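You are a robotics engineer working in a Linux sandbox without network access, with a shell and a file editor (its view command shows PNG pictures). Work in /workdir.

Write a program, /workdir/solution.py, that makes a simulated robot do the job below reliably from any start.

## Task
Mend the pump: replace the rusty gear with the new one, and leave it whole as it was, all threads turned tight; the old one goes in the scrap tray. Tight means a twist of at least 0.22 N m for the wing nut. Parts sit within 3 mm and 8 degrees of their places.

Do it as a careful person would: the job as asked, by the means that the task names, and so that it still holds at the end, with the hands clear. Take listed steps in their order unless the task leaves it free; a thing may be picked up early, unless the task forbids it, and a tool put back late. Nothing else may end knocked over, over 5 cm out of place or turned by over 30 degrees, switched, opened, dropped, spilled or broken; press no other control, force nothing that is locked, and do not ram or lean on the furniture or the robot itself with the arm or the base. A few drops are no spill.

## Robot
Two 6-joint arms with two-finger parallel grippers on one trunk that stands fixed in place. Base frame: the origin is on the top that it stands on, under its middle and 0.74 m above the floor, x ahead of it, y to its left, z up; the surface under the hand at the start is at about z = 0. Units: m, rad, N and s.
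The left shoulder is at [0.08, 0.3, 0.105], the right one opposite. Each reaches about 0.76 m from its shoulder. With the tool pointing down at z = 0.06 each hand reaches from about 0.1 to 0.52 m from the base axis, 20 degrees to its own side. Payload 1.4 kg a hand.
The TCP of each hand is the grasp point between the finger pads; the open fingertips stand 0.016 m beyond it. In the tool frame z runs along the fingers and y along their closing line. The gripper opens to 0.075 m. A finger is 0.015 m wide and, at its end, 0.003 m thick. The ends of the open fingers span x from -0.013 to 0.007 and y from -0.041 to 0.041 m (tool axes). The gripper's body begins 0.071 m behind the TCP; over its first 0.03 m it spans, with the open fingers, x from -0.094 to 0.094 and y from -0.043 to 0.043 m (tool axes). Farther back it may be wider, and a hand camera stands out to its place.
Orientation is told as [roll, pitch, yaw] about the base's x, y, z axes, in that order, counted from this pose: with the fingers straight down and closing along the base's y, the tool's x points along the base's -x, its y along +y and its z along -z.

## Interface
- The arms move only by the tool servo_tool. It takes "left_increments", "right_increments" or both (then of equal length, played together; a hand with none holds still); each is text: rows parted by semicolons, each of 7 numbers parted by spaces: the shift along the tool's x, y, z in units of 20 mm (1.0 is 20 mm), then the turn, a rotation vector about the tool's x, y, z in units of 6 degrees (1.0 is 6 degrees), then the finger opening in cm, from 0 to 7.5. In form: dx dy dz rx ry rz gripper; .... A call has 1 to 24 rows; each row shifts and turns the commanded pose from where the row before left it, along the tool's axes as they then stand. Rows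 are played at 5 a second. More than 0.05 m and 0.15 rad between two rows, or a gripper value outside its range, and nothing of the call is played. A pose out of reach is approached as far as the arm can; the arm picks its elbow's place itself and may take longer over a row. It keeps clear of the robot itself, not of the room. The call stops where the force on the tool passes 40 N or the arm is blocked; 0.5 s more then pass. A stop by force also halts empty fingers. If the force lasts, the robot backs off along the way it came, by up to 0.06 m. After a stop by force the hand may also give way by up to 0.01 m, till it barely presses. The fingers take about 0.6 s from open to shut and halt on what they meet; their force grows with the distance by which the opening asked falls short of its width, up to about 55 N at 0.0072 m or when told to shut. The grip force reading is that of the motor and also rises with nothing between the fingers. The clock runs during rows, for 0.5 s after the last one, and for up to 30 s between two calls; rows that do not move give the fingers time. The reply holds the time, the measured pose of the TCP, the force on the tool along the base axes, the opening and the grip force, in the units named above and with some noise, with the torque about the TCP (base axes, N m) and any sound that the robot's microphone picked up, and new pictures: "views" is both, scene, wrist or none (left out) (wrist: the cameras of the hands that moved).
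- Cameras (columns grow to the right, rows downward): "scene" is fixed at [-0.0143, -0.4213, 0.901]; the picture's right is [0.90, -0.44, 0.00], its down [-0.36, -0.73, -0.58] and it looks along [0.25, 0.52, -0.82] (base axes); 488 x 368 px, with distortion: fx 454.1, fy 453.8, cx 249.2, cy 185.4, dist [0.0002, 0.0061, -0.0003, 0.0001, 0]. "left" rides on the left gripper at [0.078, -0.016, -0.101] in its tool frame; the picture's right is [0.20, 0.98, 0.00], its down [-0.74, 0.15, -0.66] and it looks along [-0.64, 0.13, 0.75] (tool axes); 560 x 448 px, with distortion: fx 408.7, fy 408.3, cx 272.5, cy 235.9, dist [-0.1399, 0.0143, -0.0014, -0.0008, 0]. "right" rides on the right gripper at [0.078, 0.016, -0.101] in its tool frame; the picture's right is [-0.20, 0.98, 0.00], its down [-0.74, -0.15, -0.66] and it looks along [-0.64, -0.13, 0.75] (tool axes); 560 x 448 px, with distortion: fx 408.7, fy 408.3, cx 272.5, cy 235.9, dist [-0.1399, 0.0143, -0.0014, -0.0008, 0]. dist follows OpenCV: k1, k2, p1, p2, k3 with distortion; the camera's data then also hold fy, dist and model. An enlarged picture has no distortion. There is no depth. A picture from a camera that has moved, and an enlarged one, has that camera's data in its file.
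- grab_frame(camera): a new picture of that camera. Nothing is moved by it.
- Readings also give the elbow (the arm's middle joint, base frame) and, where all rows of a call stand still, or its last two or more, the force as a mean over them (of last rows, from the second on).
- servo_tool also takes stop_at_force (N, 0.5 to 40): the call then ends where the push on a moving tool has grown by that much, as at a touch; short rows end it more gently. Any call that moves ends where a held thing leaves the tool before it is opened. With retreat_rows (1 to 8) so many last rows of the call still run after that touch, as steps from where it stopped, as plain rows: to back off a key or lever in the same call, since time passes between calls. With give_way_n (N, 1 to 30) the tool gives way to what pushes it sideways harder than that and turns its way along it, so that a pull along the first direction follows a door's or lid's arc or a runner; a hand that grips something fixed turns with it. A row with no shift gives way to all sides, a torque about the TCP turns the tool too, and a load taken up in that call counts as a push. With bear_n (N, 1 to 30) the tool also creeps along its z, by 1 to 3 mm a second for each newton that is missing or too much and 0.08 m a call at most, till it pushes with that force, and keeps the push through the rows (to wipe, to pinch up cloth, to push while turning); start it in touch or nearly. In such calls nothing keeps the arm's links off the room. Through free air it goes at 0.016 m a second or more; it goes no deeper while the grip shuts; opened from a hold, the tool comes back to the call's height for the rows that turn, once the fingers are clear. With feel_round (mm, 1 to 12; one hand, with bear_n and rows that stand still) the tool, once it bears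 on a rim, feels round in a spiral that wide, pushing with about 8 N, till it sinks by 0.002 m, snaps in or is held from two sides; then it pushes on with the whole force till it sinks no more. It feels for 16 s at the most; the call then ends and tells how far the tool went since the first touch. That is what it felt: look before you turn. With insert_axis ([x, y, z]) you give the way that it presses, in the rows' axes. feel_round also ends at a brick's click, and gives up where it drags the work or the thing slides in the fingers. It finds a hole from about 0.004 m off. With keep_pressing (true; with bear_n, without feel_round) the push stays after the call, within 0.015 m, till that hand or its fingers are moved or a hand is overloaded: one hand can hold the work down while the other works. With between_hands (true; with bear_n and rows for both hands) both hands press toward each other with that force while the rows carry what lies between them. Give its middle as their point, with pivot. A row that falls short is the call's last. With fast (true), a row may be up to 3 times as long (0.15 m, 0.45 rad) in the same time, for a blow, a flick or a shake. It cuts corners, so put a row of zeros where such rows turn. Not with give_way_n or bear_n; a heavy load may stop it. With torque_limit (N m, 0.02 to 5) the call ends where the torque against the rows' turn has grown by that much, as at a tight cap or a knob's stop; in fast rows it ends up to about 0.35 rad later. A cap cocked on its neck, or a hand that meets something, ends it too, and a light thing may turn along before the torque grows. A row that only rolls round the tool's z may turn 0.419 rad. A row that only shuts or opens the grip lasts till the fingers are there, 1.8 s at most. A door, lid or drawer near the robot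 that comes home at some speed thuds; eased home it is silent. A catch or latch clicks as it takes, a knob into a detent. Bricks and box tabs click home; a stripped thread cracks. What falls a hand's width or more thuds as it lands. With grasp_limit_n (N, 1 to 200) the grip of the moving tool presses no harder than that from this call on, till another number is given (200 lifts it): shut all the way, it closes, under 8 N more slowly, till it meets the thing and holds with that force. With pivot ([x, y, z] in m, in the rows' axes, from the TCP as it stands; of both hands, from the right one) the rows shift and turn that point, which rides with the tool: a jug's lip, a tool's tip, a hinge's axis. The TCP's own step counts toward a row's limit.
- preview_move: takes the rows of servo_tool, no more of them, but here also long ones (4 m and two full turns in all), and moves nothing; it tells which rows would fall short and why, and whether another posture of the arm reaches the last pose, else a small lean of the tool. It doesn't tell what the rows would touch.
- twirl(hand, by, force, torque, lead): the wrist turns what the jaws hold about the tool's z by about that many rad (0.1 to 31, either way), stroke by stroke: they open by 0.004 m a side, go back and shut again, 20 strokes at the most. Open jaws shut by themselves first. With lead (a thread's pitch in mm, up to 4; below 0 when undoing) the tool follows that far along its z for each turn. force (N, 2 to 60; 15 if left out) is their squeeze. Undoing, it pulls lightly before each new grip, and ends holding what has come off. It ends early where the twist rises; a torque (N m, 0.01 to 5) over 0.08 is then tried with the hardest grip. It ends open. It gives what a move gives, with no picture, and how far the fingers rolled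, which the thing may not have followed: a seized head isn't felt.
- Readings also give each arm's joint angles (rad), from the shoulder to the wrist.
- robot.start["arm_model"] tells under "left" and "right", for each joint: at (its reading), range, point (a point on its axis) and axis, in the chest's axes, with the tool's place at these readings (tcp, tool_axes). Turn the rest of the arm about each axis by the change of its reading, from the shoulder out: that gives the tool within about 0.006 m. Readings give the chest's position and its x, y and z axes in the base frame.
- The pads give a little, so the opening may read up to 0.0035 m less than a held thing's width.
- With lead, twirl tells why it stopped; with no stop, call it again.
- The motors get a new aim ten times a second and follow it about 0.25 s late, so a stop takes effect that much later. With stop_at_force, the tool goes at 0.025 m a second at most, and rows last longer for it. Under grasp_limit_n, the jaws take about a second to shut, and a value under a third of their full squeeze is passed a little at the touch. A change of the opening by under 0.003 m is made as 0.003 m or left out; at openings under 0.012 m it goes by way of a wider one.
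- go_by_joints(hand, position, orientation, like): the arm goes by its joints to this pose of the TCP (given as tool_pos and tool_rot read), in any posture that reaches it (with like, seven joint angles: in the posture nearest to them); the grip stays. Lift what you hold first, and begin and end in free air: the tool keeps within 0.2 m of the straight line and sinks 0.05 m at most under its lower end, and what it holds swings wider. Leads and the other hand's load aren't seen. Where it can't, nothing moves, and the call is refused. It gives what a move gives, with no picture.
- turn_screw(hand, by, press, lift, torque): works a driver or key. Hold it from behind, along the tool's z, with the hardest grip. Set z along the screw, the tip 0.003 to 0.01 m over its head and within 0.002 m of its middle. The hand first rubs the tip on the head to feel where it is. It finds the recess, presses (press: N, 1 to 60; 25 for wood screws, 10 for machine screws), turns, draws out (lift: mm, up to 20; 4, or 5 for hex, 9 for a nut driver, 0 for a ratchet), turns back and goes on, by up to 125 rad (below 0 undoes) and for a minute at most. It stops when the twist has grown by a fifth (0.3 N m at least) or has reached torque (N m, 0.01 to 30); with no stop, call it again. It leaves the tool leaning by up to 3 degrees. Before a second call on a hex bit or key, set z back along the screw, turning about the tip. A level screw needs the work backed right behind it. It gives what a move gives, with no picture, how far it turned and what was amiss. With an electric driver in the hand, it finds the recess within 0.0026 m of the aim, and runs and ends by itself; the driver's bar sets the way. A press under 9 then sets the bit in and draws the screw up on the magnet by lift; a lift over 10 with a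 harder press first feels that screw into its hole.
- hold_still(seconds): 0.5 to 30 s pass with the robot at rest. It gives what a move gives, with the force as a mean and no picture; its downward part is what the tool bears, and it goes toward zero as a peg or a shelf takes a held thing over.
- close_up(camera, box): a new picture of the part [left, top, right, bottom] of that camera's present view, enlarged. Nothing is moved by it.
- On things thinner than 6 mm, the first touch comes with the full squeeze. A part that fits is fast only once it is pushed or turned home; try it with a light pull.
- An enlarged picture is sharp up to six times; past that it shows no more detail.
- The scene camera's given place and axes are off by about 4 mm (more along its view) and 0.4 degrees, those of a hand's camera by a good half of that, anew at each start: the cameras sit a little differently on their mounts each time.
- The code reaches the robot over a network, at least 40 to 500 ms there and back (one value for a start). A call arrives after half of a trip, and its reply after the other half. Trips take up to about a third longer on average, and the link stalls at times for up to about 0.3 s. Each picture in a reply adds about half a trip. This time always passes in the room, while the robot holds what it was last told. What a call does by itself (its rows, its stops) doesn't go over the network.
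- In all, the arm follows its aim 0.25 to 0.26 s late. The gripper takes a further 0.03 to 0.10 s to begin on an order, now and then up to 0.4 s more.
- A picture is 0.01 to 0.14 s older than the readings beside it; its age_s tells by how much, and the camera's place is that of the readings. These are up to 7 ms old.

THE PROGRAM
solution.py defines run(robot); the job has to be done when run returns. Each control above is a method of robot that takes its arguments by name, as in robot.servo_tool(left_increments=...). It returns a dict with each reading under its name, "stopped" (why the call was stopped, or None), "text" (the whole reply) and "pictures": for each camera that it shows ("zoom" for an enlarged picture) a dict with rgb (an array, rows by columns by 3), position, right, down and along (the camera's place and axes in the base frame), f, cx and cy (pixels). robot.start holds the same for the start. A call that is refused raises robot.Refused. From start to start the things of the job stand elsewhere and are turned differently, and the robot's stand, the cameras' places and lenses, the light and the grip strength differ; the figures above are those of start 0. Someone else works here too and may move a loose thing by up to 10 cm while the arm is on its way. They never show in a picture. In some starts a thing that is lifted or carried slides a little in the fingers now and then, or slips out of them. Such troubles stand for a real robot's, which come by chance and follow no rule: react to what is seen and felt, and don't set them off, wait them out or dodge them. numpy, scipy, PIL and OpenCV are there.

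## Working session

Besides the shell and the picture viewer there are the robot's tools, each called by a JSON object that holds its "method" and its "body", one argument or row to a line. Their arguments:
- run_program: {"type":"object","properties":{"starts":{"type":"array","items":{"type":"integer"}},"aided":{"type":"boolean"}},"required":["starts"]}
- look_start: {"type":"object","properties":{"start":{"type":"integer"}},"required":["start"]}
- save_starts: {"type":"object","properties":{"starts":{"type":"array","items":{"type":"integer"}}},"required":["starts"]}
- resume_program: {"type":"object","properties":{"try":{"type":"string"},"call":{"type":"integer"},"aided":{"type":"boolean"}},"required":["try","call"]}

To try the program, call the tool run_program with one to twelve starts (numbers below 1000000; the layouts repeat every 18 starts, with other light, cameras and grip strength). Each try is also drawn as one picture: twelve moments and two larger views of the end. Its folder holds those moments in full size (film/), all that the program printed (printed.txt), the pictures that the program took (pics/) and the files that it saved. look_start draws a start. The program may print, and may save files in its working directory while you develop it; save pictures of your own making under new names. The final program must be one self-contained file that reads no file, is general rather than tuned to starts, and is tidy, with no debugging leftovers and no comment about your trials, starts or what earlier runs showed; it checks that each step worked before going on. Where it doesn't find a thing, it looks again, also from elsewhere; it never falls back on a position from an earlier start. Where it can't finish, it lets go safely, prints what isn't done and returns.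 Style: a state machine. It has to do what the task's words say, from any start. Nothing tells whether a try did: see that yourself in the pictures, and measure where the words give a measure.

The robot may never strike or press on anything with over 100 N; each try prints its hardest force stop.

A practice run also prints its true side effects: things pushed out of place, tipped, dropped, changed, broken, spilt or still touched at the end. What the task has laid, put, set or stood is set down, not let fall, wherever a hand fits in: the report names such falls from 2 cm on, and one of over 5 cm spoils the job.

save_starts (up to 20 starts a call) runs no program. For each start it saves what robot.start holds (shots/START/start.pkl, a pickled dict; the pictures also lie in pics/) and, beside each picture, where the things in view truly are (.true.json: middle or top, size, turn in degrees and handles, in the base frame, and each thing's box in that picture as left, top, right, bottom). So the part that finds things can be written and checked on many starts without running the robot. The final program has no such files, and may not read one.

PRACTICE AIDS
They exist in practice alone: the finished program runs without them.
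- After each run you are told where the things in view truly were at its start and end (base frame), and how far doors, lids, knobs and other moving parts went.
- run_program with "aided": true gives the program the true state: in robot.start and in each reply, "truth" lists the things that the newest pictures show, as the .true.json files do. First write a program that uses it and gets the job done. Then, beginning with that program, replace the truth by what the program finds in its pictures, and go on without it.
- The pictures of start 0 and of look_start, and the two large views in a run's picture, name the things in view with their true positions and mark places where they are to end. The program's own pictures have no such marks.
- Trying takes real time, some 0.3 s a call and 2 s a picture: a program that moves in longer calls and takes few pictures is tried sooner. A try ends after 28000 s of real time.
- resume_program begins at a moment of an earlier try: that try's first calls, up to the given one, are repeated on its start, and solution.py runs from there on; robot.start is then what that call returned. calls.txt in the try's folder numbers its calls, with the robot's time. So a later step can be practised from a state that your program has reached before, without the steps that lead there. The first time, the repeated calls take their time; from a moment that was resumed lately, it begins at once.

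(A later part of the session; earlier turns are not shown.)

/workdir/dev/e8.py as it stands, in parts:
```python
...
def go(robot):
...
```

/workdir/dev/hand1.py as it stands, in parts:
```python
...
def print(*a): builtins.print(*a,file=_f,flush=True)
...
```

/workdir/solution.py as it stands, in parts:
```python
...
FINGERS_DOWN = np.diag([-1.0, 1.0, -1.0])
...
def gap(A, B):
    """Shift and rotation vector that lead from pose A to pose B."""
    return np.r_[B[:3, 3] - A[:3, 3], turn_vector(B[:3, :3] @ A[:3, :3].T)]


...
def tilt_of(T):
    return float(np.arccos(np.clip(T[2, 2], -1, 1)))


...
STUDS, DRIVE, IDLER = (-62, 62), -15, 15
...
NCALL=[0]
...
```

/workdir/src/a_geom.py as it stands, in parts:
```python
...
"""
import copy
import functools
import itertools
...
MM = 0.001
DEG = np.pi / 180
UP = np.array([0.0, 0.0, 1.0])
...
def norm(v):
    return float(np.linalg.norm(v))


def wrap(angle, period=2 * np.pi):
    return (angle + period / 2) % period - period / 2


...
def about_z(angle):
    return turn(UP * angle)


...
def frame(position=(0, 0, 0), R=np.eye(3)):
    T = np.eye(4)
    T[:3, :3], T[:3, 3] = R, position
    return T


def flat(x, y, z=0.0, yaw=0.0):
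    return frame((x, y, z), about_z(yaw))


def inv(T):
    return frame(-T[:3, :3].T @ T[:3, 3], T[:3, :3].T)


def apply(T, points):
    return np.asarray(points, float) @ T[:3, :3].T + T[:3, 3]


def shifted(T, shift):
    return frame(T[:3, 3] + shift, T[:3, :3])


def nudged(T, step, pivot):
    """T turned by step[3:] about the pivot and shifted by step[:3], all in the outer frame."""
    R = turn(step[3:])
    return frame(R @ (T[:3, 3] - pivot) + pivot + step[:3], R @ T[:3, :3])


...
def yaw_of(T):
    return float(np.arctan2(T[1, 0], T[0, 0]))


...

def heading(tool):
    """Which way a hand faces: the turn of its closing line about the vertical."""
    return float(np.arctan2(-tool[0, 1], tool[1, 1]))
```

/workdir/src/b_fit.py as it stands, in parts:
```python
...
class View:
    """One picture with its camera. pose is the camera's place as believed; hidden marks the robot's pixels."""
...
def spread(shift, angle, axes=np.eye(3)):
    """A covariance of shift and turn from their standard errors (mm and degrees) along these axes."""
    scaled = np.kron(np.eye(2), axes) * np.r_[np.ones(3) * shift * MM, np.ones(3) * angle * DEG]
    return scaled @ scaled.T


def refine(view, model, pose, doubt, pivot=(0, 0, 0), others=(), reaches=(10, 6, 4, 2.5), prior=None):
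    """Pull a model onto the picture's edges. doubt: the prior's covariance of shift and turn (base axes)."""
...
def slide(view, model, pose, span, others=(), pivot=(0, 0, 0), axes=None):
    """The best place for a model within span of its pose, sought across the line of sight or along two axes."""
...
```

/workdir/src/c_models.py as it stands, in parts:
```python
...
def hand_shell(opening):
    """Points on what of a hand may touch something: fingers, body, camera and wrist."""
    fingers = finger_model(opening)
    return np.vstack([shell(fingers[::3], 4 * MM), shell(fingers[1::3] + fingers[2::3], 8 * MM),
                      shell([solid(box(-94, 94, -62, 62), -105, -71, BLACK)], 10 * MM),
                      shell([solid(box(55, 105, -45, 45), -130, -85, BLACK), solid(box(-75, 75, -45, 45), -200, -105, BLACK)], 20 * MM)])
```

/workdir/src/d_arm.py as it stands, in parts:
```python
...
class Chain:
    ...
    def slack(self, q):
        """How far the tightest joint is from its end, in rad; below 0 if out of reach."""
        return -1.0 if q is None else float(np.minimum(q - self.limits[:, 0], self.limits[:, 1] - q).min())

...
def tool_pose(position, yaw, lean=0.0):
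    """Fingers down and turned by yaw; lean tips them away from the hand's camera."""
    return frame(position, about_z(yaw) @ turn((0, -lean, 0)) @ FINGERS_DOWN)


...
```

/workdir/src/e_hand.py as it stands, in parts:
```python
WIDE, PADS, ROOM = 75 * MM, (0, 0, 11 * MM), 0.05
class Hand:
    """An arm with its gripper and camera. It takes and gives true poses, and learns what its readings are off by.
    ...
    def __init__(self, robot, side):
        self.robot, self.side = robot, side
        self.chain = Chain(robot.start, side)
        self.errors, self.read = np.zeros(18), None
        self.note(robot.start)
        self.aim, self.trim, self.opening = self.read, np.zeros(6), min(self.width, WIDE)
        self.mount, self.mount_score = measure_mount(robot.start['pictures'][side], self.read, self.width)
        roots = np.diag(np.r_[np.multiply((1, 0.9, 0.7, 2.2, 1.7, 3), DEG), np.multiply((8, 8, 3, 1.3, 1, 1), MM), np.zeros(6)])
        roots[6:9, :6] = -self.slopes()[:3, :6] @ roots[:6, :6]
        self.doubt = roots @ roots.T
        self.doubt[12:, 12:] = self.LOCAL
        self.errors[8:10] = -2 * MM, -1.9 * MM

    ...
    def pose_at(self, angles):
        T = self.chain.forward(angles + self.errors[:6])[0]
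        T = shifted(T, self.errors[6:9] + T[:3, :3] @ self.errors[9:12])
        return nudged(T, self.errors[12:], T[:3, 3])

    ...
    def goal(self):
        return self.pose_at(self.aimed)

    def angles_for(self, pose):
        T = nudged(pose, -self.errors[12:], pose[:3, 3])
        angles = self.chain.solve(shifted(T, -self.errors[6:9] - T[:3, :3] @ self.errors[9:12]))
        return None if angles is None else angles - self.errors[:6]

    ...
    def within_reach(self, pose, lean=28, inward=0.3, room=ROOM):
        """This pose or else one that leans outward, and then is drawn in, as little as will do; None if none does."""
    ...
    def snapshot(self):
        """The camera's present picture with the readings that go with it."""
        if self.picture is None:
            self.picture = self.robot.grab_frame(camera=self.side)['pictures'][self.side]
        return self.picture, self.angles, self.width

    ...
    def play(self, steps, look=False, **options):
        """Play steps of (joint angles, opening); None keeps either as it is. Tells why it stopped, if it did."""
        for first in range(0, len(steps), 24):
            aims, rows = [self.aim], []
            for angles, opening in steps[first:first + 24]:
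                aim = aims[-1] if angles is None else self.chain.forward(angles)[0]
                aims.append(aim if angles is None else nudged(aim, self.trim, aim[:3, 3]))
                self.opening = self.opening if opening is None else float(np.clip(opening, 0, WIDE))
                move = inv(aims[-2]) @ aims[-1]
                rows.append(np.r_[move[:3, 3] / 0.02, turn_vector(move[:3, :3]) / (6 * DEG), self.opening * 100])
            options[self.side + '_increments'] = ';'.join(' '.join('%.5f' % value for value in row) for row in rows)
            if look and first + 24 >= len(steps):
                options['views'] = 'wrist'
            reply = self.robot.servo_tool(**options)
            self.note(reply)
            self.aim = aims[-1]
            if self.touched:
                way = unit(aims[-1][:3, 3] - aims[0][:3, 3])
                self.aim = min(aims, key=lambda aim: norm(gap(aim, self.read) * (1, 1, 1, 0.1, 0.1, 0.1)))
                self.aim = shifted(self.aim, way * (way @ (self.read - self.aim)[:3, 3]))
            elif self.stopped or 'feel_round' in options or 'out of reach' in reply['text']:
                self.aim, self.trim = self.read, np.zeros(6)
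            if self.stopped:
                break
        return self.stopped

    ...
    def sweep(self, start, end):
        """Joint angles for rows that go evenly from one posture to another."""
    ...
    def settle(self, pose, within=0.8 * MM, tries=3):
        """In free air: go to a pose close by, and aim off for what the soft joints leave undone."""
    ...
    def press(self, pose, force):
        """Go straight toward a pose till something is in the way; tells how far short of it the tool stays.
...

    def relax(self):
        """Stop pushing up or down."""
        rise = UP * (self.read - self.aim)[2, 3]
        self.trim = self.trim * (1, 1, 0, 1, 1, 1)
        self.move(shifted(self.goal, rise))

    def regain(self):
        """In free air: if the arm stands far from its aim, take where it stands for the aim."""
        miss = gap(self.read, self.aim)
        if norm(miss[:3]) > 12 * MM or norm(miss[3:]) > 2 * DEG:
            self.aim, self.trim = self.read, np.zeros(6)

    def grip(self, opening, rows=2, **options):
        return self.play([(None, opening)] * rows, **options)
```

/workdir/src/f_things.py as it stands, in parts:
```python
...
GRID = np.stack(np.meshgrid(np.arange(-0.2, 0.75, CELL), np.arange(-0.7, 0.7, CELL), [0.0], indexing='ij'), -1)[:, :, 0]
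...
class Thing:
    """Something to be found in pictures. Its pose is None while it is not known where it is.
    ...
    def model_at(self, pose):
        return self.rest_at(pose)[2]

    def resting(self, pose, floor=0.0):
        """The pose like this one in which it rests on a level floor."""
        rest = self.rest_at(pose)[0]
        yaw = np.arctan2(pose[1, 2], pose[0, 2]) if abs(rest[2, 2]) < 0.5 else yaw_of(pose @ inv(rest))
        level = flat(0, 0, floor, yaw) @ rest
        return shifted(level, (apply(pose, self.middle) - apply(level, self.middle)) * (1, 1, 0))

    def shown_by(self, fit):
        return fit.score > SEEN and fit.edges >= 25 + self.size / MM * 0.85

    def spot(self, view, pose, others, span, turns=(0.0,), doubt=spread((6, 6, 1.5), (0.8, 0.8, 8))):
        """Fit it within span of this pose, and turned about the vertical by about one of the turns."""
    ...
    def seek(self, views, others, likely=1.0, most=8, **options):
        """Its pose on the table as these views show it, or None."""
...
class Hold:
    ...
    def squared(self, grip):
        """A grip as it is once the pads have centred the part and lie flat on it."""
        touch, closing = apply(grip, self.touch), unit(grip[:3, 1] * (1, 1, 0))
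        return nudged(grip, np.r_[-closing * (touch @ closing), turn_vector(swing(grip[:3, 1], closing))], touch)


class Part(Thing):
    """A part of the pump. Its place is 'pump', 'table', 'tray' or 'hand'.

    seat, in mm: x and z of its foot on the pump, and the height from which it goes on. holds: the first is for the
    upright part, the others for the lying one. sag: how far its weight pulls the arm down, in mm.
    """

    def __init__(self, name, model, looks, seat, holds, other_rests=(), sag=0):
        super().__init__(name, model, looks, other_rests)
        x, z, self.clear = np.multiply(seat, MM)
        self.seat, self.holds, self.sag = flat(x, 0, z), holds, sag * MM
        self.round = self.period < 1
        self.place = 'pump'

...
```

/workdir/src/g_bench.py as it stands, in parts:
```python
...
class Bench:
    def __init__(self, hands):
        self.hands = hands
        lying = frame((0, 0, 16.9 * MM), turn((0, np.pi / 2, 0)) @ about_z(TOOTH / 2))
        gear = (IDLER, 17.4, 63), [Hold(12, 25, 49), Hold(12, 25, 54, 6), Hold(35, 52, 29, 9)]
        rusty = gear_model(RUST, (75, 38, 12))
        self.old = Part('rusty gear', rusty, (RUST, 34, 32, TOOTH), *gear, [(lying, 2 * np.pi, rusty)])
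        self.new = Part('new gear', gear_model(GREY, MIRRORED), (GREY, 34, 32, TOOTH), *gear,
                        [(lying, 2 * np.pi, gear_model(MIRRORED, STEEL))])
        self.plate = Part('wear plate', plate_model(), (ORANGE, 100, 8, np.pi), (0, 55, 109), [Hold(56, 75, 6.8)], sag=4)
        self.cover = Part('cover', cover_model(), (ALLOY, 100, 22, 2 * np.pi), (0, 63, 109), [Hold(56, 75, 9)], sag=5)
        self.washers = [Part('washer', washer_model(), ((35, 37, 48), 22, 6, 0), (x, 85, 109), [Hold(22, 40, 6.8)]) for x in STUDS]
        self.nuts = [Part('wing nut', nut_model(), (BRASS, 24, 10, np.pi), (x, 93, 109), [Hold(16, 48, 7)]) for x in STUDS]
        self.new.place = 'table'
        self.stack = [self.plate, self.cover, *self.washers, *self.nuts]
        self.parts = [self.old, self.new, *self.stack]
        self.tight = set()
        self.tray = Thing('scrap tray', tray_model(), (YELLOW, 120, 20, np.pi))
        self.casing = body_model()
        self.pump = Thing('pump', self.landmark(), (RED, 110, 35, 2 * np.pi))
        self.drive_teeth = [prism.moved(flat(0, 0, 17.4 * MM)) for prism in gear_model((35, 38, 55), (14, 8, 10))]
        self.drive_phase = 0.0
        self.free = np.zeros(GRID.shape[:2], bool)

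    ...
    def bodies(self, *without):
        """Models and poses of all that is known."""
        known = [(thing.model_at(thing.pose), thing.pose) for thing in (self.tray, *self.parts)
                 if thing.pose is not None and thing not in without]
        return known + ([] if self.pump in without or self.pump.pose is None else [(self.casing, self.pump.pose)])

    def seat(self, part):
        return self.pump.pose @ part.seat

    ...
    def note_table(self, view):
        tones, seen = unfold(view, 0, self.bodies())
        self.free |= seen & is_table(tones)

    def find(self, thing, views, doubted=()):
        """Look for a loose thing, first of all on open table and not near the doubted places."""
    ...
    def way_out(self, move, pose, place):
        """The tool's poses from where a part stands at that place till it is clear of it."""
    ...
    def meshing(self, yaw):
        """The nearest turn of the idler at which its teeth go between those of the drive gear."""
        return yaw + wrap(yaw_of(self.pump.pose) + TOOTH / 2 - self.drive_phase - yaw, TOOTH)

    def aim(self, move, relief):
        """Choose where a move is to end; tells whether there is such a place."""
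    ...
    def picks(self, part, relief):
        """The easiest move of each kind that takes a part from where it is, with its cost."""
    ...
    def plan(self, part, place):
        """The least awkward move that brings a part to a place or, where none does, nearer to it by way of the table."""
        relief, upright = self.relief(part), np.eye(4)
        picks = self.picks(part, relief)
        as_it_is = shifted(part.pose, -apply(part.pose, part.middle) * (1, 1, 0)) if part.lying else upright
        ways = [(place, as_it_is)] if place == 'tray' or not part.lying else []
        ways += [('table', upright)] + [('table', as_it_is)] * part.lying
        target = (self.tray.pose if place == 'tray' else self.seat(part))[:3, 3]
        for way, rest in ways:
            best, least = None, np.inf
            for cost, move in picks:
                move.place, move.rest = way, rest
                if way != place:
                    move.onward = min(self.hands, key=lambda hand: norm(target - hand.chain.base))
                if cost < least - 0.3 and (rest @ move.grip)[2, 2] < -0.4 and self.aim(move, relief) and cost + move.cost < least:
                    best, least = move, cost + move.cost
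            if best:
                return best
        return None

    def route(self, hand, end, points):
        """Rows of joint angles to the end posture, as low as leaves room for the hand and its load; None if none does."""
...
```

```bash
cd /workdir && python3 - <<'E'
p='src/e_hand.py'; s=open(p).read()
s=s.replace('''            elif self.stopped or 'feel_round' in options or 'out of reach' in reply['text']:
                self.aim, self.trim = self.read, np.zeros(6)
''','''            elif self.stopped or 'feel_round' in options or 'out of reach' in reply['text']:
                self.aim = self.read
''')
a=s.index('    def relax(self)'); b=s.index('    def regain')
s=s[:a]+'''    def relax(self):
        """Stop pushing up or down."""
        return self.move(shifted(self.goal, UP * (self.pose - self.goal)[2, 3]))

    def bear(self, sag):
        """Allow for a load that pulls the arm down by so much, and bends it in a way not yet seen."""
        self.doubt[12:, 12:] += self.LOCAL * abs(sag - self.sag) / (5 * MM)
        self.trim, self.sag = self.trim + np.r_[UP * (sag - self.sag), 0, 0, 0], sag

'''+s[b:]
s=s.replace("self.aim, self.trim, self.opening = self.read, np.zeros(6), min(self.width, WIDE)","self.aim, self.trim, self.sag, self.opening = self.read, np.zeros(6), 0.0, min(self.width, WIDE)")
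open(p,'w').write(s)
p='src/f_things.py'; s=open(p).read()
s=s.replace('''    seat, in mm: x and z of its foot on the pump, and the height from which it goes on. holds: the first is for the
    upright part, the others for the lying one. sag: how far its weight pulls the arm down, in mm.''','''    seat, in mm: x and z of its foot on the pump, the height at which it first meets the pump, and that at which it
    is clear of it. holds: the first is for the upright part, the others for the lying one. sag: how far its weight
    pulls the arm down, in mm.''')
s=s.replace("x, z, self.clear = np.multiply(seat, MM)","x, z, self.entry, self.clear = np.multiply(seat, MM)")
open(p,'w').write(s)
p='src/g_bench.py'; s=open(p).read()
s=s.replace("(IDLER, 17.4, 63)","(IDLER, 17.4, 37.4, 63)").replace(", 109)",", 103, 109)")
open(p,'w').write(s)
p='src/a_geom.py'; s=open(p).read()
s=s.replace("import copy\n","import collections\nimport copy\n").replace("\n\n\n\n\ndef heading","\n\n\ndef heading")
s=s.rstrip('\n')+"\n\n\n"
open(p,'w').write(s)
E
cat > src/h_job.py <<'E'
# ---------------------------------------------------------------- the job

OUTLOOKS = [(45, 0.22, 0.26, 88, 24), (-15, 0.22, 0.21, 88, 12), (15, 0.18, 0.2, -22, 12), (-30, 0.18, 0.2, -66, 12),
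            (-45, 0.14, 0.2, -88, 24)]
PARKED = (30, 0.17, 0.18, 0, 5)
THREAD, TIGHT = 7.5 * MM, 0.4


class Setback(Exception):
    """A step did not work; the text says how."""


def screwed(pose, angle):
    """A nut's pose after it is turned so far on its thread."""
    return pose @ flat(0, 0, PITCH * angle / (2 * np.pi), angle)


class Job:
    """The state machine. A state is a method that does one step, checks it and returns the next state."""

    def __init__(self, robot):
        self.robot = robot
        self.hands = [Hand(robot, side) for side in ('right', 'left')]
        self.bench = Bench(self.hands)
        self.move = self.part = self.hand = self.sought = None
        self.setbacks, self.doubted, self.given_up = collections.Counter(), [], False

    def run(self):
        state = self.survey
        while state:
            try:
                state = state()
            except (Setback, self.robot.Refused) as setback:
                state = self.weigh(setback)

    def weigh(self, setback):
        """The state that follows a setback."""
        print(f'{self.part.name if self.part else "pump"}: {setback}')
        self.setbacks[self.part] += 1
        if self.setbacks[self.part] > 11:
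            return self.report
        self.given_up |= self.setbacks[self.part] > 7
        return self.recover

    # ---- motions and looks

    @property
    def holding(self):
        return self.part is not None and self.part.place == 'hand'

    def gripped(self):
        return abs(self.hand.width - self.move.hold.thickness + MM) < 3.5 * MM

    def check(self, stopped=None):
        """After a motion: it ran to its end, and a part that was in the hand still is."""
        if self.holding:
            self.part.pose = self.hand.pose @ inv(self.move.grip)
            if not self.gripped():
                raise Setback('it slipped out of the fingers')
        if stopped:
            raise Setback(stopped)

    def swing(self, hand, posture, look=True):
        """Go between postures that lie high over the table."""
        hand.regain()
        self.check(hand.play([(angles, 0) for angles in hand.sweep(hand.aimed, posture)], look))

    def travel(self, hand, pose, opening=None, look=True):
        """Go clear of everything to a pose, or as near to it as the arm reaches."""
        hand.regain()
        points = hand_shell(round(max(hand.width, opening or 0) + 2 * MM, 3))
        if self.holding and hand is self.hand:
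            points = np.vstack([points, apply(inv(self.move.grip), self.part.shell)])
        end = hand.within_reach(pose)
        way = end is not None and self.bench.route(hand, hand.angles_for(end), points)
        if not way:
            raise Setback('the hand has no clear way')
        self.check(hand.play([(angles, opening) for angles in way], look))

    def park(self, hand):
        if norm(hand.aimed - hand.posture(*PARKED)) > 0.15:
            self.travel(hand, hand.pose_at(hand.posture(*PARKED)), 0, look=False)

    def scene(self):
        return View(self.robot.grab_frame(camera='scene')['pictures']['scene'])

    def look_round(self):
        """Both hands look over the table and at the pump. Gives their views."""
        pump, shots, seen = self.bench.pump, [], 0
        for hand in self.hands:
            outward = np.sign(hand.chain.base[1]) / DEG
            self.swing(hand, hand.posture(hand.chain.bearing(hand.read[:3, 3]) * outward, 0.22, 0.19, 0, 11), look=False)
            for outlook in OUTLOOKS:
                self.swing(hand, hand.posture(*outlook))
                shots.append((hand, hand.snapshot()))
            if pump.pose is None:
                found = pump.seek([hand.view(shot) for hand, shot in shots], [], doubt=spread((15, 15, 10), (4, 4, 8)))
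                pump.pose = None if found is None else pump.resting(found)
            if pump.pose is not None:
                bearing, reach = hand.chain.bearing(pump.pose[:3, 3]) * outward, norm(pump.pose[:3, 3] - hand.chain.base)
                for aside, back, *rest in ((0, 0.06, 0.2, 0, 15), (8, 0.04, 0.19, -50, 20), (-8, 0.04, 0.19, 50, 20),
                                           (0, 0.1, 0.17, 0, 5)):
                    posture = hand.posture(bearing + aside, min(reach - back, 0.33), *rest)
                    if hand.chain.slack(posture) > 0:
                        self.swing(hand, posture)
                        seen += self.bench.sight(hand)
                        shots.append((hand, hand.snapshot()))
            self.swing(hand, hand.posture(*PARKED), look=False)
        if seen < 2:
            raise Setback('the hands do not see the pump')
        views = [hand.view(shot) for hand, shot in shots]
        for view in views:
            self.bench.note_table(view)
        return views

    def sight(self):
        seen = self.bench.sight(self.hand)
        self.check()
        return seen

    def regard(self, span):
        """Look at the part of the move where it should be, and set its pose right; tells whether it is there."""
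        part, bench, before = self.part, self.bench, self.part.pose
        if part.place == 'pump':
            if not self.sight():
                raise Setback('the hand does not see the pump')
            if part not in bench.nuts:
                return True
            fit = part.spot(self.hand.view(), before, bench.bodies(part), MM, np.arange(0, np.pi, 15 * DEG),
                            spread((0.7, 0.7, 1.5), (0.5, 0.5, 8)))
            part.pose = before @ flat(0, 0, 0, wrap(yaw_of(fit.pose) - yaw_of(before), np.pi) * part.shown_by(fit))
        else:
            floor = 4 * MM * (part.place == 'tray')
            turns = np.array([0, -12, 12] if part.period else [0]) * DEG
            fit = part.spot(self.hand.view(), part.resting(before, floor), bench.bodies(part), span, turns)
            if part.shown_by(fit):
                part.pose = fit.pose
                if part.round and not part.lying:
                    self.move.grip = flat(0, 0, 0, yaw_of(before) - yaw_of(fit.pose)) @ self.move.grip
        return part.shown_by(fit)

    def regard_in_hand(self):
        """Measure how the part sits between the fingers, where it may have slid."""
        part, move, hand = self.part, self.move, self.hand
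        view, pose, axes = hand.view(), hand.pose @ inv(move.grip), hand.pose[:3, :3]
        model, others, pivot = part.model_at(pose), self.bench.bodies(part), apply(move.grip, move.hold.touch)
        spin = spread(0, (0, 0, 6 * (part.period > 0 and part not in (self.bench.plate, self.bench.cover))), pose[:3, :3])
        snug = refine(view, model, pose, spread((1, 0.4, 1), (0.5, 1.2, 0.5), axes) + spin, pivot, others, (6, 4, 2.5, 2.5))
        start, _ = slide(view, model, pose, 10 * MM, others, pivot, axes.T[[0, 2]])
        loose = refine(view, model, start, spread((4, 0.4, 4), (0.5, 8, 0.5), axes) + spin, pivot, others, prior=pose)
        fit = loose if loose.score > snug.score + 0.06 else snug
        if part.shown_by(fit):
            move.grip = inv(fit.pose) @ hand.pose
        self.check()

    def regard_drive_gear(self):
        bench = self.bench
        others = [([prism for prism in bench.casing if prism.high[0, 2] < 50 * MM], bench.pump.pose), *bench.bodies(bench.pump)]
        bench.drive_phase = 0.0

    def rise(self, height, force=10):
        """Draw straight up, as far as the arm reaches; tells whether nothing held it back."""
        end = self.hand.within_reach(shifted(self.hand.goal, UP * height), inward=0)
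        return end is not None and self.hand.press(end, force) < 6 * MM

    def let_go(self):
        """Open the fingers and lift them off the part."""
        hand, part = self.hand, self.part
        hand.bear(0)
        hand.grip(max(self.move.hold.opening, hand.width))
        top = apply(part.pose, part.shell)[:, 2].max() if part.pose is not None else 30 * MM
        height = np.clip(top + 12 * MM - apply(hand.pose, hand_shell(WIDE))[:, 2].min(), 25 * MM, 50 * MM)
        end = hand.within_reach(shifted(hand.goal, UP * height))
        self.check(end is not None and hand.move(end, stride=8 * MM, look=True))

    # ---- turning a nut

    def swivel(self):
        """How far the hand is turned from the middle of its stroke."""
        return wrap(heading(self.hand.goal) - self.hand.chain.bearing(self.part.pose[:3, 3]))

    def stroke(self, end, stride, push=0.0, rest=0, **options):
        """Turn the held nut till the hand is swivelled so far; tells whether the twist stopped it."""
        nut, hand, start = self.part, self.hand, self.swivel()
        angles = np.linspace(0, end - start, int(abs(end - start) / stride) + 2)[1:]
        steps = hand.steps(shifted(screwed(nut.pose, angle), -UP * push) @ self.move.grip for angle in angles)
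        stopped = hand.play(steps + [(None, None)] * rest, **options)
        nut.pose = screwed(nut.pose, self.swivel() - start)
        if (stopped and 'torque' not in stopped) or not self.gripped():
            raise Setback(stopped or 'the fingers lost their hold')
        return bool(stopped)

    def regrip(self, way, look=False):
        """Let go of the nut, swivel the hand by half a turn and take hold again."""
        nut, hand, move = self.part, self.hand, self.move
        poses = [nut.pose @ flat(0, 0, 0, way * angle) @ move.grip for angle in np.linspace(0, np.pi, 10)[1:]]
        steps = [(None, move.hold.opening)] * 2 + hand.steps(poses)
        nut.pose = nut.pose @ flat(0, 0, 0, np.pi)
        if look:
            self.check(hand.play(steps, look, fast=True))
            self.sight()
            hand.settle(poses[-1], 1.2 * MM)
        self.check(hand.play(([] if look else steps + [(None, None)]) + [(None, move.hold.shut)] * 2, fast=True))
        if not self.gripped():
            raise Setback('the fingers missed it')

    def comes_off(self):
        """Try the held nut with a light pull; if it stays, stop pulling."""
        hand, here, low = self.hand, self.hand.goal, self.hand.pose[2, 3]
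        hand.press(shifted(here, UP * 10 * MM), 4)
        if not self.gripped():
            raise Setback('the fingers lost their hold')
        if hand.pose[2, 3] - low > 6 * MM:
            return True
        self.check(hand.move(here))
        return False

    # ---- the states

    def survey(self):
        """Find the pump, set the arms right by it, and see what else is on the table."""
        bench = self.bench
        found = bench.pump.seek([self.scene()], [])
        bench.pump.pose = None if found is None or self.setbacks[None] % 2 else bench.pump.resting(found)
        views = self.look_round()
        for part in (bench.old, *bench.stack):
            part.pose = bench.seat(part)
        for thing in (bench.tray, bench.new):
            bench.find(thing, views)
        return self.choose

    def steps_left(self):
        """What is still to be done, in order: each a part and where it is to go."""
        bench, steps = self.bench, []
        if bench.old.place == 'pump':
            if bench.new.pose is None or bench.new.lying:
                steps.append((bench.new, 'pump'))
            steps += [(part, 'table') for part in reversed(bench.stack) if part.place == 'pump']
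        if bench.old.place != 'tray':
            steps.append((bench.old, 'tray'))
        for part in (bench.new, *bench.stack):
            if part.place != 'pump':
                steps.append((part, 'pump'))
            elif part in bench.nuts and part not in bench.tight:
                steps.append((part, 'tight'))
        return steps

    def choose(self):
        """Plan the next move."""
        steps, bench = self.steps_left(), self.bench
        if self.given_up or not steps:
            return self.finish
        self.part, place = steps[0]
        for thing in [self.part] + [bench.tray] * (place == 'tray'):
            if thing.pose is None:
                self.sought = thing
                return self.search
        move = bench.plan(self.part, place)
        if move is None:
            self.move = None
            raise Setback('no hand can move it')
        self.move, self.hand = move, move.hand
        return self.approach

    def search(self):
        """Look for something that is not where it was: round that place first, then everywhere."""
        thing, bench, hand = self.sought, self.bench, self.hand
        found = self.carry if self.holding else self.choose
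        if thing.last_pose is not None and hand is not None:
            place = thing.last_pose[:3, 3] * (1, 1, 0)
            for yaw in hand.chain.bearing(place) + np.array([0, 60, -60]) * DEG:
                self.travel(hand, tool_pose(place + about_z(yaw) @ (-0.04, 0, 0.16), yaw), None if self.holding else 0)
                self.sight()
                if bench.find(thing, [hand.view()], self.doubted):
                    return found
        if self.holding:
            self.move.place = 'table'
            return self.carry
        for hand in self.hands:
            self.park(hand)
        if bench.find(thing, self.look_round(), self.doubted) or bench.find(thing, [self.scene()], self.doubted):
            return found
        self.doubted = []
        raise Setback(f'the {thing.name} is nowhere to be seen')

    def miss(self, thing):
        """Note that a thing is not where it was thought to be; gives the state that looks for it."""
        self.sought, thing.last_pose, thing.pose = thing, thing.pose, None
        if thing is not self.bench.tray:
            thing.place = 'table'
        raise Setback(f'the {thing.name} is not where it was')

    def approach(self):
        """Bring the open hand over the part, looking at it on the way."""
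        part, move, planned = self.part, self.move, self.part.pose
        for hand in self.hands:
            if hand is not self.hand:
                self.park(hand)
        for height in [30 * MM] if part.place == 'pump' else [85 * MM, 30 * MM]:
            self.travel(self.hand, shifted(part.pose @ move.grip, UP * height), move.hold.opening)
            if not self.regard(0.2 * height + 5 * MM):
                self.miss(part)
            if norm((part.pose - planned)[:3, 3]) > 12 * MM:
                return self.choose
        return self.take

    def take(self):
        """Go down round the part and shut the fingers on it."""
        part, move, hand = self.part, self.move, self.hand
        above = hand.within_reach(shifted(part.pose @ move.grip, UP * 30 * MM))
        if above is not None:
            hand.settle(above, 1.5 * MM)
        if hand.press(part.pose @ move.grip, 8) > 7 * MM:
            raise Setback('the fingers met something on the way down')
        hand.settle(part.pose @ move.grip, 1.5 * MM)
        if not self.regard(6 * MM):
            self.miss(part)
        hand.settle(part.pose @ move.grip)
        self.check(hand.grip(move.hold.shut))
        if not self.gripped():
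            raise Setback('the fingers missed it')
        if part.place == 'pump' and part in self.bench.nuts:
            return self.tighten if move.place == 'tight' else self.unscrew
        move.grip = move.hold.squared(inv(part.pose) @ hand.pose)
        return self.lift

    def unscrew(self):
        nut = self.part
        for count in range(20):
            if self.swivel() < np.pi / 2:
                self.stroke(np.pi / 2, 0.3 if count > 1 else 0.135, fast=count > 1)
            if (nut.pose - nut.seat)[2, 3] > THREAD - 0.3 * PITCH and self.comes_off():
                nut.pose = self.hand.pose @ inv(self.move.grip)
                return self.lift
            self.regrip(-1, look=count == 0)
        raise Setback('it does not come off')

    def lift(self):
        part = self.part
        clear = self.bench.way_out(self.move, part.pose, part.place)[-1]
        part.place = 'hand'
        self.hand.bear(part.sag)
        self.check(self.hand.move(clear, stride=4 * MM, look=True))
        self.regard_in_hand()
        return self.carry

    def carry(self):
        """Bring the part over where it is to go."""
        part, move, hand, bench = self.part, self.move, self.hand, self.bench
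        if move.place == 'tray' and bench.tray.pose is None:
            self.sought = bench.tray
            return self.search
        relief = bench.relief(part)
        if self.given_up or not bench.aim(move, relief):
            move.place = 'table'
            if not bench.aim(move, relief):
                raise Setback('there is no room to put it down')
        over = bench.way_out(move, move.goal, move.place)[-1]
        if move.place == 'pump' and part in (bench.plate, bench.cover):
            across = bench.pump.pose[:3, 1]
            self.travel(hand, shifted(over, across * np.sign(across @ (hand.chain.base - over[:3, 3])) * 75 * MM))
            if not self.sight():
                raise Setback('the hand does not see the pump')
        self.travel(hand, over)
        if move.place == 'tray':
            fit = bench.tray.spot(hand.view(), bench.tray.resting(bench.tray.pose), bench.bodies(bench.tray), 20 * MM)
            if not bench.tray.shown_by(fit):
                self.miss(bench.tray)
            moved, bench.tray.pose = norm((fit.pose - bench.tray.pose)[:3, 3]), fit.pose
            if moved > 8 * MM:
                return self.carry
        return self.insert if move.place == 'pump' else self.set_down

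    def set_down(self):
        part, move, hand = self.part, self.move, self.hand
        self.regard_in_hand()
        hand.settle(shifted(move.goal, UP * 12 * MM) @ move.grip, 2 * MM)
        short = hand.press(shifted(move.goal, -UP * 12 * MM) @ move.grip, 4)
        self.check()
        if short > 20 * MM:
            self.bench.free &= np.linalg.norm(GRID - move.goal[:3, 3], axis=-1) > 30 * MM
            raise Setback('something is in the way of putting it down')
        return self.release

    def line_up(self, height):
        """Hold the part true over its seat, at that height."""
        part, move, hand = self.part, self.move, self.hand
        for _ in range(2):
            self.sight()
            self.regard_in_hand()
            if part is self.bench.new:
                move.goal = frame(move.goal[:3, 3], about_z(self.bench.meshing(yaw_of(move.goal))))
            pose = shifted(move.goal, UP * (height - move.goal[2, 3])) @ move.grip
            eased = hand.within_reach(pose, 10, 0, ROOM / 2)
            hand.settle(pose if eased is None else eased, 0.6 * MM, 4)
        self.check()

    def work_in(self):
        """The part bears on a rim or a tooth: twist it or feel round till it sinks."""
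        part, hand = self.part, self.hand
        if part is self.bench.new:
            here, centre, high = hand.goal, part.pose[:3, 3], part.pose[2, 3]
            self.check(hand.play(hand.steps(nudged(here, np.r_[-UP * 5 * MM, UP * 18 * DEG * np.sin(phase)], centre)
                                            for phase in np.linspace(0, 2 * np.pi, 23))))
            if high - part.pose[2, 3] > 3 * MM:
                return
        hand.grip(None, bear_n=10, feel_round=5, insert_axis=[float(x) for x in -hand.aim[2, :3]])
        self.check()

    def insert(self):
        """Lower the part on to its seat."""
        part, move, hand = self.part, self.move, self.hand
        self.line_up(part.entry + 6 * MM)
        if part in self.bench.nuts:
            return self.start_thread
        for _ in range(4):
            short = hand.press(shifted(move.goal, -UP * 6 * MM) @ move.grip, 6)
            self.check()
            if short < 9 * MM:
                return self.release
            self.work_in()
        raise Setback('it does not go down to its seat')

    def start_thread(self):
        """Set the nut on its stud, and turn it under a light push till it holds."""
        nut, move, hand = self.part, self.move, self.hand
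        hand.press(shifted(move.goal, UP * (THREAD - 5 * MM)) @ move.grip, 4)
        self.check()
        if self.setbacks[nut] % 2:
            self.work_in()
        rest = flat(*move.goal[:2, 3], move.goal[2, 3] + THREAD, yaw_of(move.goal))
        move.grip = shifted(move.grip, UP * (nut.pose - rest)[2, 3])
        nut.pose = rest
        self.stroke(-np.pi / 2, 0.135, push=4 * MM)
        threaded = nut.pose
        hand.relax()
        if self.comes_off():
            raise Setback('the thread did not take')
        move.goal = threaded
        return self.release

    def tighten(self):
        nut, hand = self.part, self.hand
        for count in range(24):
            near = (nut.pose - nut.seat)[2, 3] < 2 * PITCH
            if self.swivel() > -1.4 and self.stroke(-np.pi / 2, 0.135 if near else 0.3, fast=not near,
                                                    torque_limit=0.15 if near else 0.25):
                for _ in range(14):
                    if self.swivel() < -105 * DEG:
                        break
                    self.stroke(self.swivel() - 3 * DEG, 0.1, rest=3)
                    if hand.torque[2] > TIGHT:
                        self.bench.tight.add(nut)
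                        self.move.goal = frame(self.bench.seat(nut)[:3, 3], nut.pose[:3, :3])
                        return self.release
            if self.swivel() <= -1.4:
                self.regrip(1, look=count == 0)
        raise Setback('it does not come tight')

    def release(self):
        """Let go of the part where it rests, and see that it stays there."""
        part, move, hand = self.part, self.move, self.hand
        hand.bear(0)
        hand.relax()
        self.check()
        on_pump = move.place in ('pump', 'tight')
        part.pose, part.place = (move.goal, 'pump') if on_pump else (part.pose, move.place)
        self.let_go()
        if not self.regard(8 * MM):
            self.miss(part)
        self.doubted = []
        return self.choose

    def recover(self):
        """Get clear after a setback, and go on from how things stand."""
        if self.part is None:
            return self.report if self.given_up else self.survey
        if self.move is None or self.move.part is not self.part:
            return self.choose
        part = self.part
        if self.holding and not self.gripped():
            part.place, part.last_pose, part.pose = 'table', part.pose, None
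        if self.holding:
            on_pump = self.move.place == 'pump' and norm((part.pose - self.bench.seat(part))[:2, 3]) < 10 * MM
            self.rise(max(part.clear + 3 * MM - part.pose[2, 3], 5 * MM) if on_pump else 20 * MM)
            self.check()
            return self.carry
        self.let_go()
        return self.choose

    def finish(self):
        for hand in self.hands:
            self.park(hand)
        return self.report

    def report(self):
        left = [f'{part.name} {"tight" if place == "tight" else "to the " + place}' for part, place in self.steps_left()]
        print('Not done: ' + ', '.join(left) if left else 'The pump is mended, and the rusty gear is in the scrap tray.')


def run(robot):
    Job(robot).run()
E
python3 - <<'E'
p='/workdir/src/g_bench.py'; s=open(p).read()
s=s.replace('''        picks = self.picks(part, relief)
''','''        picks = self.picks(part, relief)
        if place == 'tight' and picks:
            picks[0][1].place = place
            return picks[0][1]
''')
open(p,'w').write(s)
E
grep -n "T \[" runs/009_start1/log.txt | sed -n 1,200p | grep -i "tight" | cut -c1-150 | head -20
```

```text
39:tight  t=313.0 [339.7 179.8 110.8] [ -1.   -0.6 -41.7] F [ 1.7 -0.3  1.1] T [-0.06  0.02  0.21] w 0.0374 55.1 
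42:tight  t=314.6 [339.9 179.7 110.8] [ -0.9  -0.6 -44.1] F [ 2.1 -0.6  1.8] T [-0.04 -0.03  0.2 ] w 0.0374 54.7 
45:tight  t=316.3 [339.6 179.6 110.7] [ -0.7  -0.6 -47. ] F [-1.2  3.8  0.5] T [-0.27  0.25  0.34] w 0.0374 54.7 
48:tight  t=318.0 [339.7 179.8 110.8] [ -0.7  -0.8 -49.5] F [-2.   2.3 -0.4] T [-0.09 -0.16  0.32] w 0.0374 55.2 
51:tight  t=319.6 [339.6 179.8 111. ] [ -0.6  -0.7 -52.2] F [0.3 0.8 0.5] T [-0.03 -0.21  0.41] w 0.0374 54.7 
54:tight  t=321.3 [339.4 179.6 111.1] [ -0.6  -0.6 -55.4] F [ 3.4  0.9 -0.5] T [-0.18 -0.06  0.41] w 0.0374 55.0 
57:tight  t=323.0 [339.6 179.6 110.8] [ -0.4  -0.8 -57.6] F [ 0.   2.2 -1.1] T [-0.1  -0.16  0.46] w 0.0374 54.5 
60:tight  t=324.6 [339.4 179.6 110.7] [ -0.2  -0.7 -60.8] F [ 2.4 -1.9  2.9] T [-0.08 -0.11  0.47] w 0.0374 54.8 
63:tight  t=326.3 [339.3 180.1 110.7] [ -0.5  -0.5 -63.9] F [ 0.9 -1.7  2. ] T [ 0.12 -0.04  0.45] w 0.0371 54.4 
66:tight  t=328.0 [339.2 180.8 110.8] [ -0.3  -0.6 -67.4] F [-1.1  0.6 -0.2] T [ 0.05 -0.18  0.3 ] w 0.0371 54.0 
69:tight  t=329.7 [339.3 181.1 110.9] [ -0.3  -0.6 -71.2] F [-0.8  1.5 -0.5] T [-0.03 -0.02  0.21] w 0.0368 52.6 
72:tight  t=331.4 [339.5 181.1 110.9] [ -0.5  -0.9 -75.1] F [0.1 1.  0.2] T [-0.07 -0.07  0.08] w 0.0365 49.6 
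75:tight  t=333.0 [339.6 180.5 111. ] [ -0.4  -1.  -78.8] F [ 1.9 -1.4  2.4] T [ 0.05  0.   -0.03] w 0.0357 46.8 
78:tight  t=334.6 [336.5 177.2 110.9] [ -1.5  -1.7 -82.3] F [-0.6  0.  -0.1] T [ 0.12 -0.55 -0.13] w 0.0238 54.5 stopped in row 3 (left hand): the hel
81:tight  t=336.3 [336.7 177.6 111. ] [ -1.1  -1.7 -85.5] F [ 0.4 -2.2  1.2] T [ 0.14 -0.54 -0.17] w 0.0229 55.2 
84:tight  t=337.9 [336.9 177.  110.9] [ -1.3  -1.8 -88.6] F [-1.5 -2.3  0.1] T [ 0.17 -0.66 -0.25] w 0.0223 54.7 
87:tight  t=339.6 [339.4 169.8 110.4] [ -0.9  -3.7 -91.4] F [ 0.9 -6.   4.5] T [ 0.18 -0.15  0.01] w 0.0029 55.4 
90:tight  t=341.3 [338.9 169.5 110.4] [ -0.6  -3.8 -93.6] F [ 2.1 -4.8  4.7] T [ 0.19 -0.03  0.11] w 0.0029 55.2 
93:tight  t=343.0 [338.1 169.5 110.4] [ -0.7  -3.9 -96.6] F [ 1.5 -5.3  2.2] T [ 0.18 -0.12  0.08] w 0.0029 55.4 
96:tight  t=344.6 [337.3 169.6 110.4] [ -0.4  -4.3 -99.8] F [ 0.3 -6.5  5.6] T [0.2  0.02 0.09] w 0.0029 55.3 
```

```bash
cd /workdir && cat > dev/dbg.py <<'E'


import pickle, builtins, time, traceback
np.set_printoptions(precision=4, suppress=True, linewidth=170)
LOG=[]; _f=open('log.txt','w'); JOB=[None]; NCALL=[0]
def log(*a): builtins.print(*a,file=_f,flush=True)
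def save(): pickle.dump(LOG,open('log.pkl','wb'))
def mmd(v): return '['+' '.join('%.1f'%x for x in np.asarray(v)*([1e3]*3+[1/DEG]*3)[:len(v)])+']'
def show(T): return '%s y%.1f t%.1f'%(mmd(T[:3,3]),yaw_of(T)/DEG,np.arccos(abs(T[2,2]).clip(0,1))/DEG)
class Spy:
    def __init__(s,robot): s.r=robot; s.start=robot.start; s.Refused=robot.Refused; s.last=robot.start; s.truth=robot.start.get('truth') or []; s.first={t['name']:t for t in s.truth}
    def __getattr__(s,name):
        def call(**kw):
            NCALL[0]+=1; r=getattr(s.r,name)(**kw); s.last=r
            if 'truth' in r:
                s.truth=r['truth']
                for t in s.truth: s.first.setdefault(t['name'],t)
            return r
        return call
NAMES={'rusty gear':'gear','washer':'thick washer','cover':'pump cover'}
def truth_of(part):
    j=JOB[0]; R=j.robot; c=R.first.get('pump cover')
    if c is None or part is None or j.bench.pump.pose is None: return ''
    P=flat(*c['centre'][:2],0,c['yaw']*DEG); D=j.bench.pump.pose@inv(P)
    ts=[t for t in R.truth if t['name']==NAMES.get(part.name,part.name) or (part.name=='rusty gear' and t['name'] in('old gear','rusty gear','worn gear'))]
    ref=part.pose if part.pose is not None else part.last_pose
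    if not ts or ref is None: return ''
    m=apply(ref,part.middle); t=min(ts,key=lambda t:norm(apply(D,t['centre'])-m))
    dy=wrap(t['yaw']*DEG+yaw_of(D)-yaw_of(ref),part.period or 1e-9)/DEG
    return 'TRUE-est%s dy%.0f tilt%s/%.0f'%(mmd(apply(D,t['centre'])-m),dy,t['tilt'],tilt_of(ref)/DEG)
_play=Hand.play
def play(s,steps,look=False,**kw):
    o={k[:4]:v for k,v in kw.items() if k!='insert_axis'}; r=_play(s,steps,look,**kw); L=s.robot.last
    extra=[l for l in L['text'].split('\n') if not l.startswith(('t:','left_','right_','chest','left joints','right joints','stopped in'))]
    why=(r or '').replace('stopped in row ','@').replace('the force on the tool changed by as much as was asked','force').replace('(left hand): ','').replace('(right hand): ','').split('; the comm')[0]
    log(' #%d %s t%.0f n%d'%(NCALL[0],s.side[0],L['t'],len(steps)),show(s.pose@frame(R=FINGERS_DOWN)),'lag'+mmd(gap(s.goal,s.pose)[:3]),'F%s Tz%.2f'%(mmd(s.force/1e3),s.torque[2]),'w%.1f/%.0f'%(s.width*1e3,s.opening*1e3),o or '',why[:120],*[e[:200] for e in extra])
    return r
Hand.play=play
_snap=Hand.snapshot
def snap(s):
    v=_snap(s); j=JOB[0]
    if not(LOG and LOG[-1].get('raw') is s.picture):
        if LOG: LOG[-1].pop('raw',None)
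        p=dict(s.picture); p['rgb']=cv2.imencode('.png',p['rgb'])[1]
        LOG.append(dict(call=NCALL[0],side=s.side,raw=s.picture,picture=p,pose=s.pose,read=s.read,width=s.width,mount=s.mount,truth=s.robot.truth,state=j.state,
            things=[(t.pose,getattr(t,'place',None)) for t in (j.bench.pump,j.bench.tray,*j.bench.parts)],part=j.bench.parts.index(j.part) if j.part else None,fits=[]))
    return v
Hand.snapshot=snap
_refine=refine; LAST=[]
def refine(*a,**k):
    f=_refine(*a,**k); LAST.append(f); del LAST[:-4]; return f
def fs(f): return '%.2f/%d'%(f.score,f.edges)
_sight=Hand.sight
def sight(s,*a,**k):
    T=s.pose; ok=_sight(s,*a,**k); LOG[-1]['pose']=s.pose; log('    sight',ok,fs(LAST[-1]),mmd(gap(T,s.pose))); return ok
Hand.sight=sight
_spot=Thing.spot; QUIET=[0]
def spot(s,view,pose,*a,**k):
    f=_spot(s,view,pose,*a,**k)
    if not QUIET[0]: log('    spot',s.name,fs(f),mmd(gap(pose,f.pose))); LOG[-1]['fits'].append((s.name,f.pose))
    return f
Thing.spot=spot
_seek=Thing.seek
def seek(s,*a,**k):
    QUIET[0]=1; t=time.process_time(); p=_seek(s,*a,**k); QUIET[0]=0; log('    seek',s.name,None if p is None else show(p),'%.1fs'%(time.process_time()-t)); return p
Thing.seek=seek
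_rih=Job.regard_in_hand
def rih(s):
    g=s.move.grip; _rih(s); log('    inhand',fs(LAST[-2]),fs(LAST[-1]),mmd(gap(inv(g),inv(s.move.grip))),truth_of(s.part)); LOG[-1]['fits'].append((s.part.name,s.part.pose))
Job.regard_in_hand=rih
def traced(name):
    f=getattr(Job,name)
    def g(s,*a):
        s.state=name; log(name.upper(),s.part.name if s.part else '',s.move.place if s.move else '',truth_of(s.part),*a); return f(s,*a)
    setattr(Job,name,g)
for _n in 'survey choose search approach take unscrew lift carry set_down insert start_thread tighten release recover finish report weigh'.split(): traced(_n)
def run(robot):
    j=Job.__new__(Job); JOB[0]=j; j.state='init'
    try:
        j.__init__(Spy(robot)); j.run()
    except Exception:
        log(traceback.format_exc()); builtins.print(traceback.format_exc()[-600:])
    finally:
        if LOG: LOG[-1].pop('raw',None)
        if hasattr(j,'bench'): LOG.append(dict(free=np.packbits(j.bench.free),first=j.robot.first))
        save(); log('cpu',time.process_time())
E
cat > dev/mk.sh <<'E'
#!/bin/sh
cd /workdir; cat src/[a-y]_*.py dev/dbg.py "$@" > solution.py; python3 -m py_compile solution.py
E
python3 - <<'E'
import json
t=json.load(open('/workdir/shots/1/pics/000_scene.true.json'))['things']
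print([x['name'] for x in t]); print(t[0])
import pickle
L=pickle.load(open('/workdir/runs/013_start43/log.pkl','rb')); print(L[-3]['truth'])
E
```

```text
['drive gear', 'new gear', 'wear plate', 'pump cover', 'thick washer', 'thick washer', 'wing nut', 'wing nut', 'scrap', 'scrap tray', 'gear block', 'pump leaflet', 'wiper roll']
{'name': 'drive gear', 'centre': [0.34, 0.135, 0.058], 'size': [0.036, 0.034, 0.082], 'yaw': -90.0, 'tilt': 0, 'foot_top_z': [0.017, 0.099], 'box': [223, 207, 228, 212]}
[{'name': 'drive gear', 'centre': [0.34, 0.135, 0.058], 'size': [0.036, 0.034, 0.082], 'yaw': -90.0, 'tilt': 0, 'foot_top_z': [0.017, 0.099]}, {'name': 'new gear', 'centre': [0.163, 0.101, 0.033], 'size': [0.036, 0.034, 0.065], 'yaw': -170.0, 'tilt': 0, 'foot_top_z': [0.0, 0.065]}, {'name': 'wear plate', 'centre': [0.251, 0.309, 0.004], 'size': [0.15, 0.056, 0.008], 'yaw': -91.0, 'tilt': 0, 'foot_top_z': [0.0, 0.008]}, {'name': 'pump cover', 'centre': [0.36, 0.308, 0.014], 'size': [0.15, 0.056, 0.027], 'yaw': -91.0, 'tilt': 0, 'foot_top_z': [0.0, 0.027]}, {'name': 'thick washer', 'centre': [0.322, 0.419, 0.004], 'size': [0.022, 0.022, 0.008], 'yaw': -51.0, 'tilt': 0, 'foot_top_z': [0.0, 0.008]}, {'name': 'thick washer', 'centre': [0.383, 0.419, 0.004], 'size': [0.022, 0.022, 0.008], 'yaw': -34.0, 'tilt': 0, 'foot_top_z': [0.0, 0.008]}, {'name': 'wing nut', 'centre': [0.206, 0.42, 0.01], 'size': [0.039, 0.016, 0.021], 'yaw': -31.0, 'tilt': 0, 'foot_top_z': [0.0, 0.021]}, {'name': 'wing nut', 'centre': [0.265, 0.42, 0.01], 'size': [0.039, 0.016, 0.021], 'yaw': -32.0, 'tilt': 0, 'foot_top_z': [0.0, 0.021]}, {'name': 'rusty gear', 'centre': [0.168, 0.173, 0.033], 'size': [0.036, 0.034, 0.065], 'yaw': -119.0, 'tilt': 0, 'foot_top_z': [0.0, 0.065]}, {'name': 'scrap', 'top': [0.458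, -0.167, 0.004], 'size': [0.144, 0.104], 'yaw': -67.0}, {'name': 'scrap tray', 'centre': [0.458, -0.167, 0.018], 'size': [0.15, 0.11, 0.035], 'yaw': -67.0, 'tilt': 0, 'foot_top_z': [0.0, 0.035]}, {'name': 'gear block', 'centre': [0.26, -0.145, 0.013], 'size': [0.17, 0.06, 0.026], 'yaw': -90.0, 'tilt': 0, 'foot_top_z': [0.0, 0.026]}, {'name': 'pump leaflet', 'centre': [0.54, 0.162, 0.133], 'size': [0.42, 0.193, 0.265], 'yaw': -87.0, 'tilt': 0, 'foot_top_z': [0.0, 0.265]}]
```

```bash
cd /workdir && sed -i "s/NAMES={'rusty gear':'gear',/NAMES={/" dev/dbg.py && ./dev/mk.sh && python3 -m pyflakes solution.py 2>/dev/null | head
```

```text
(no output)
```

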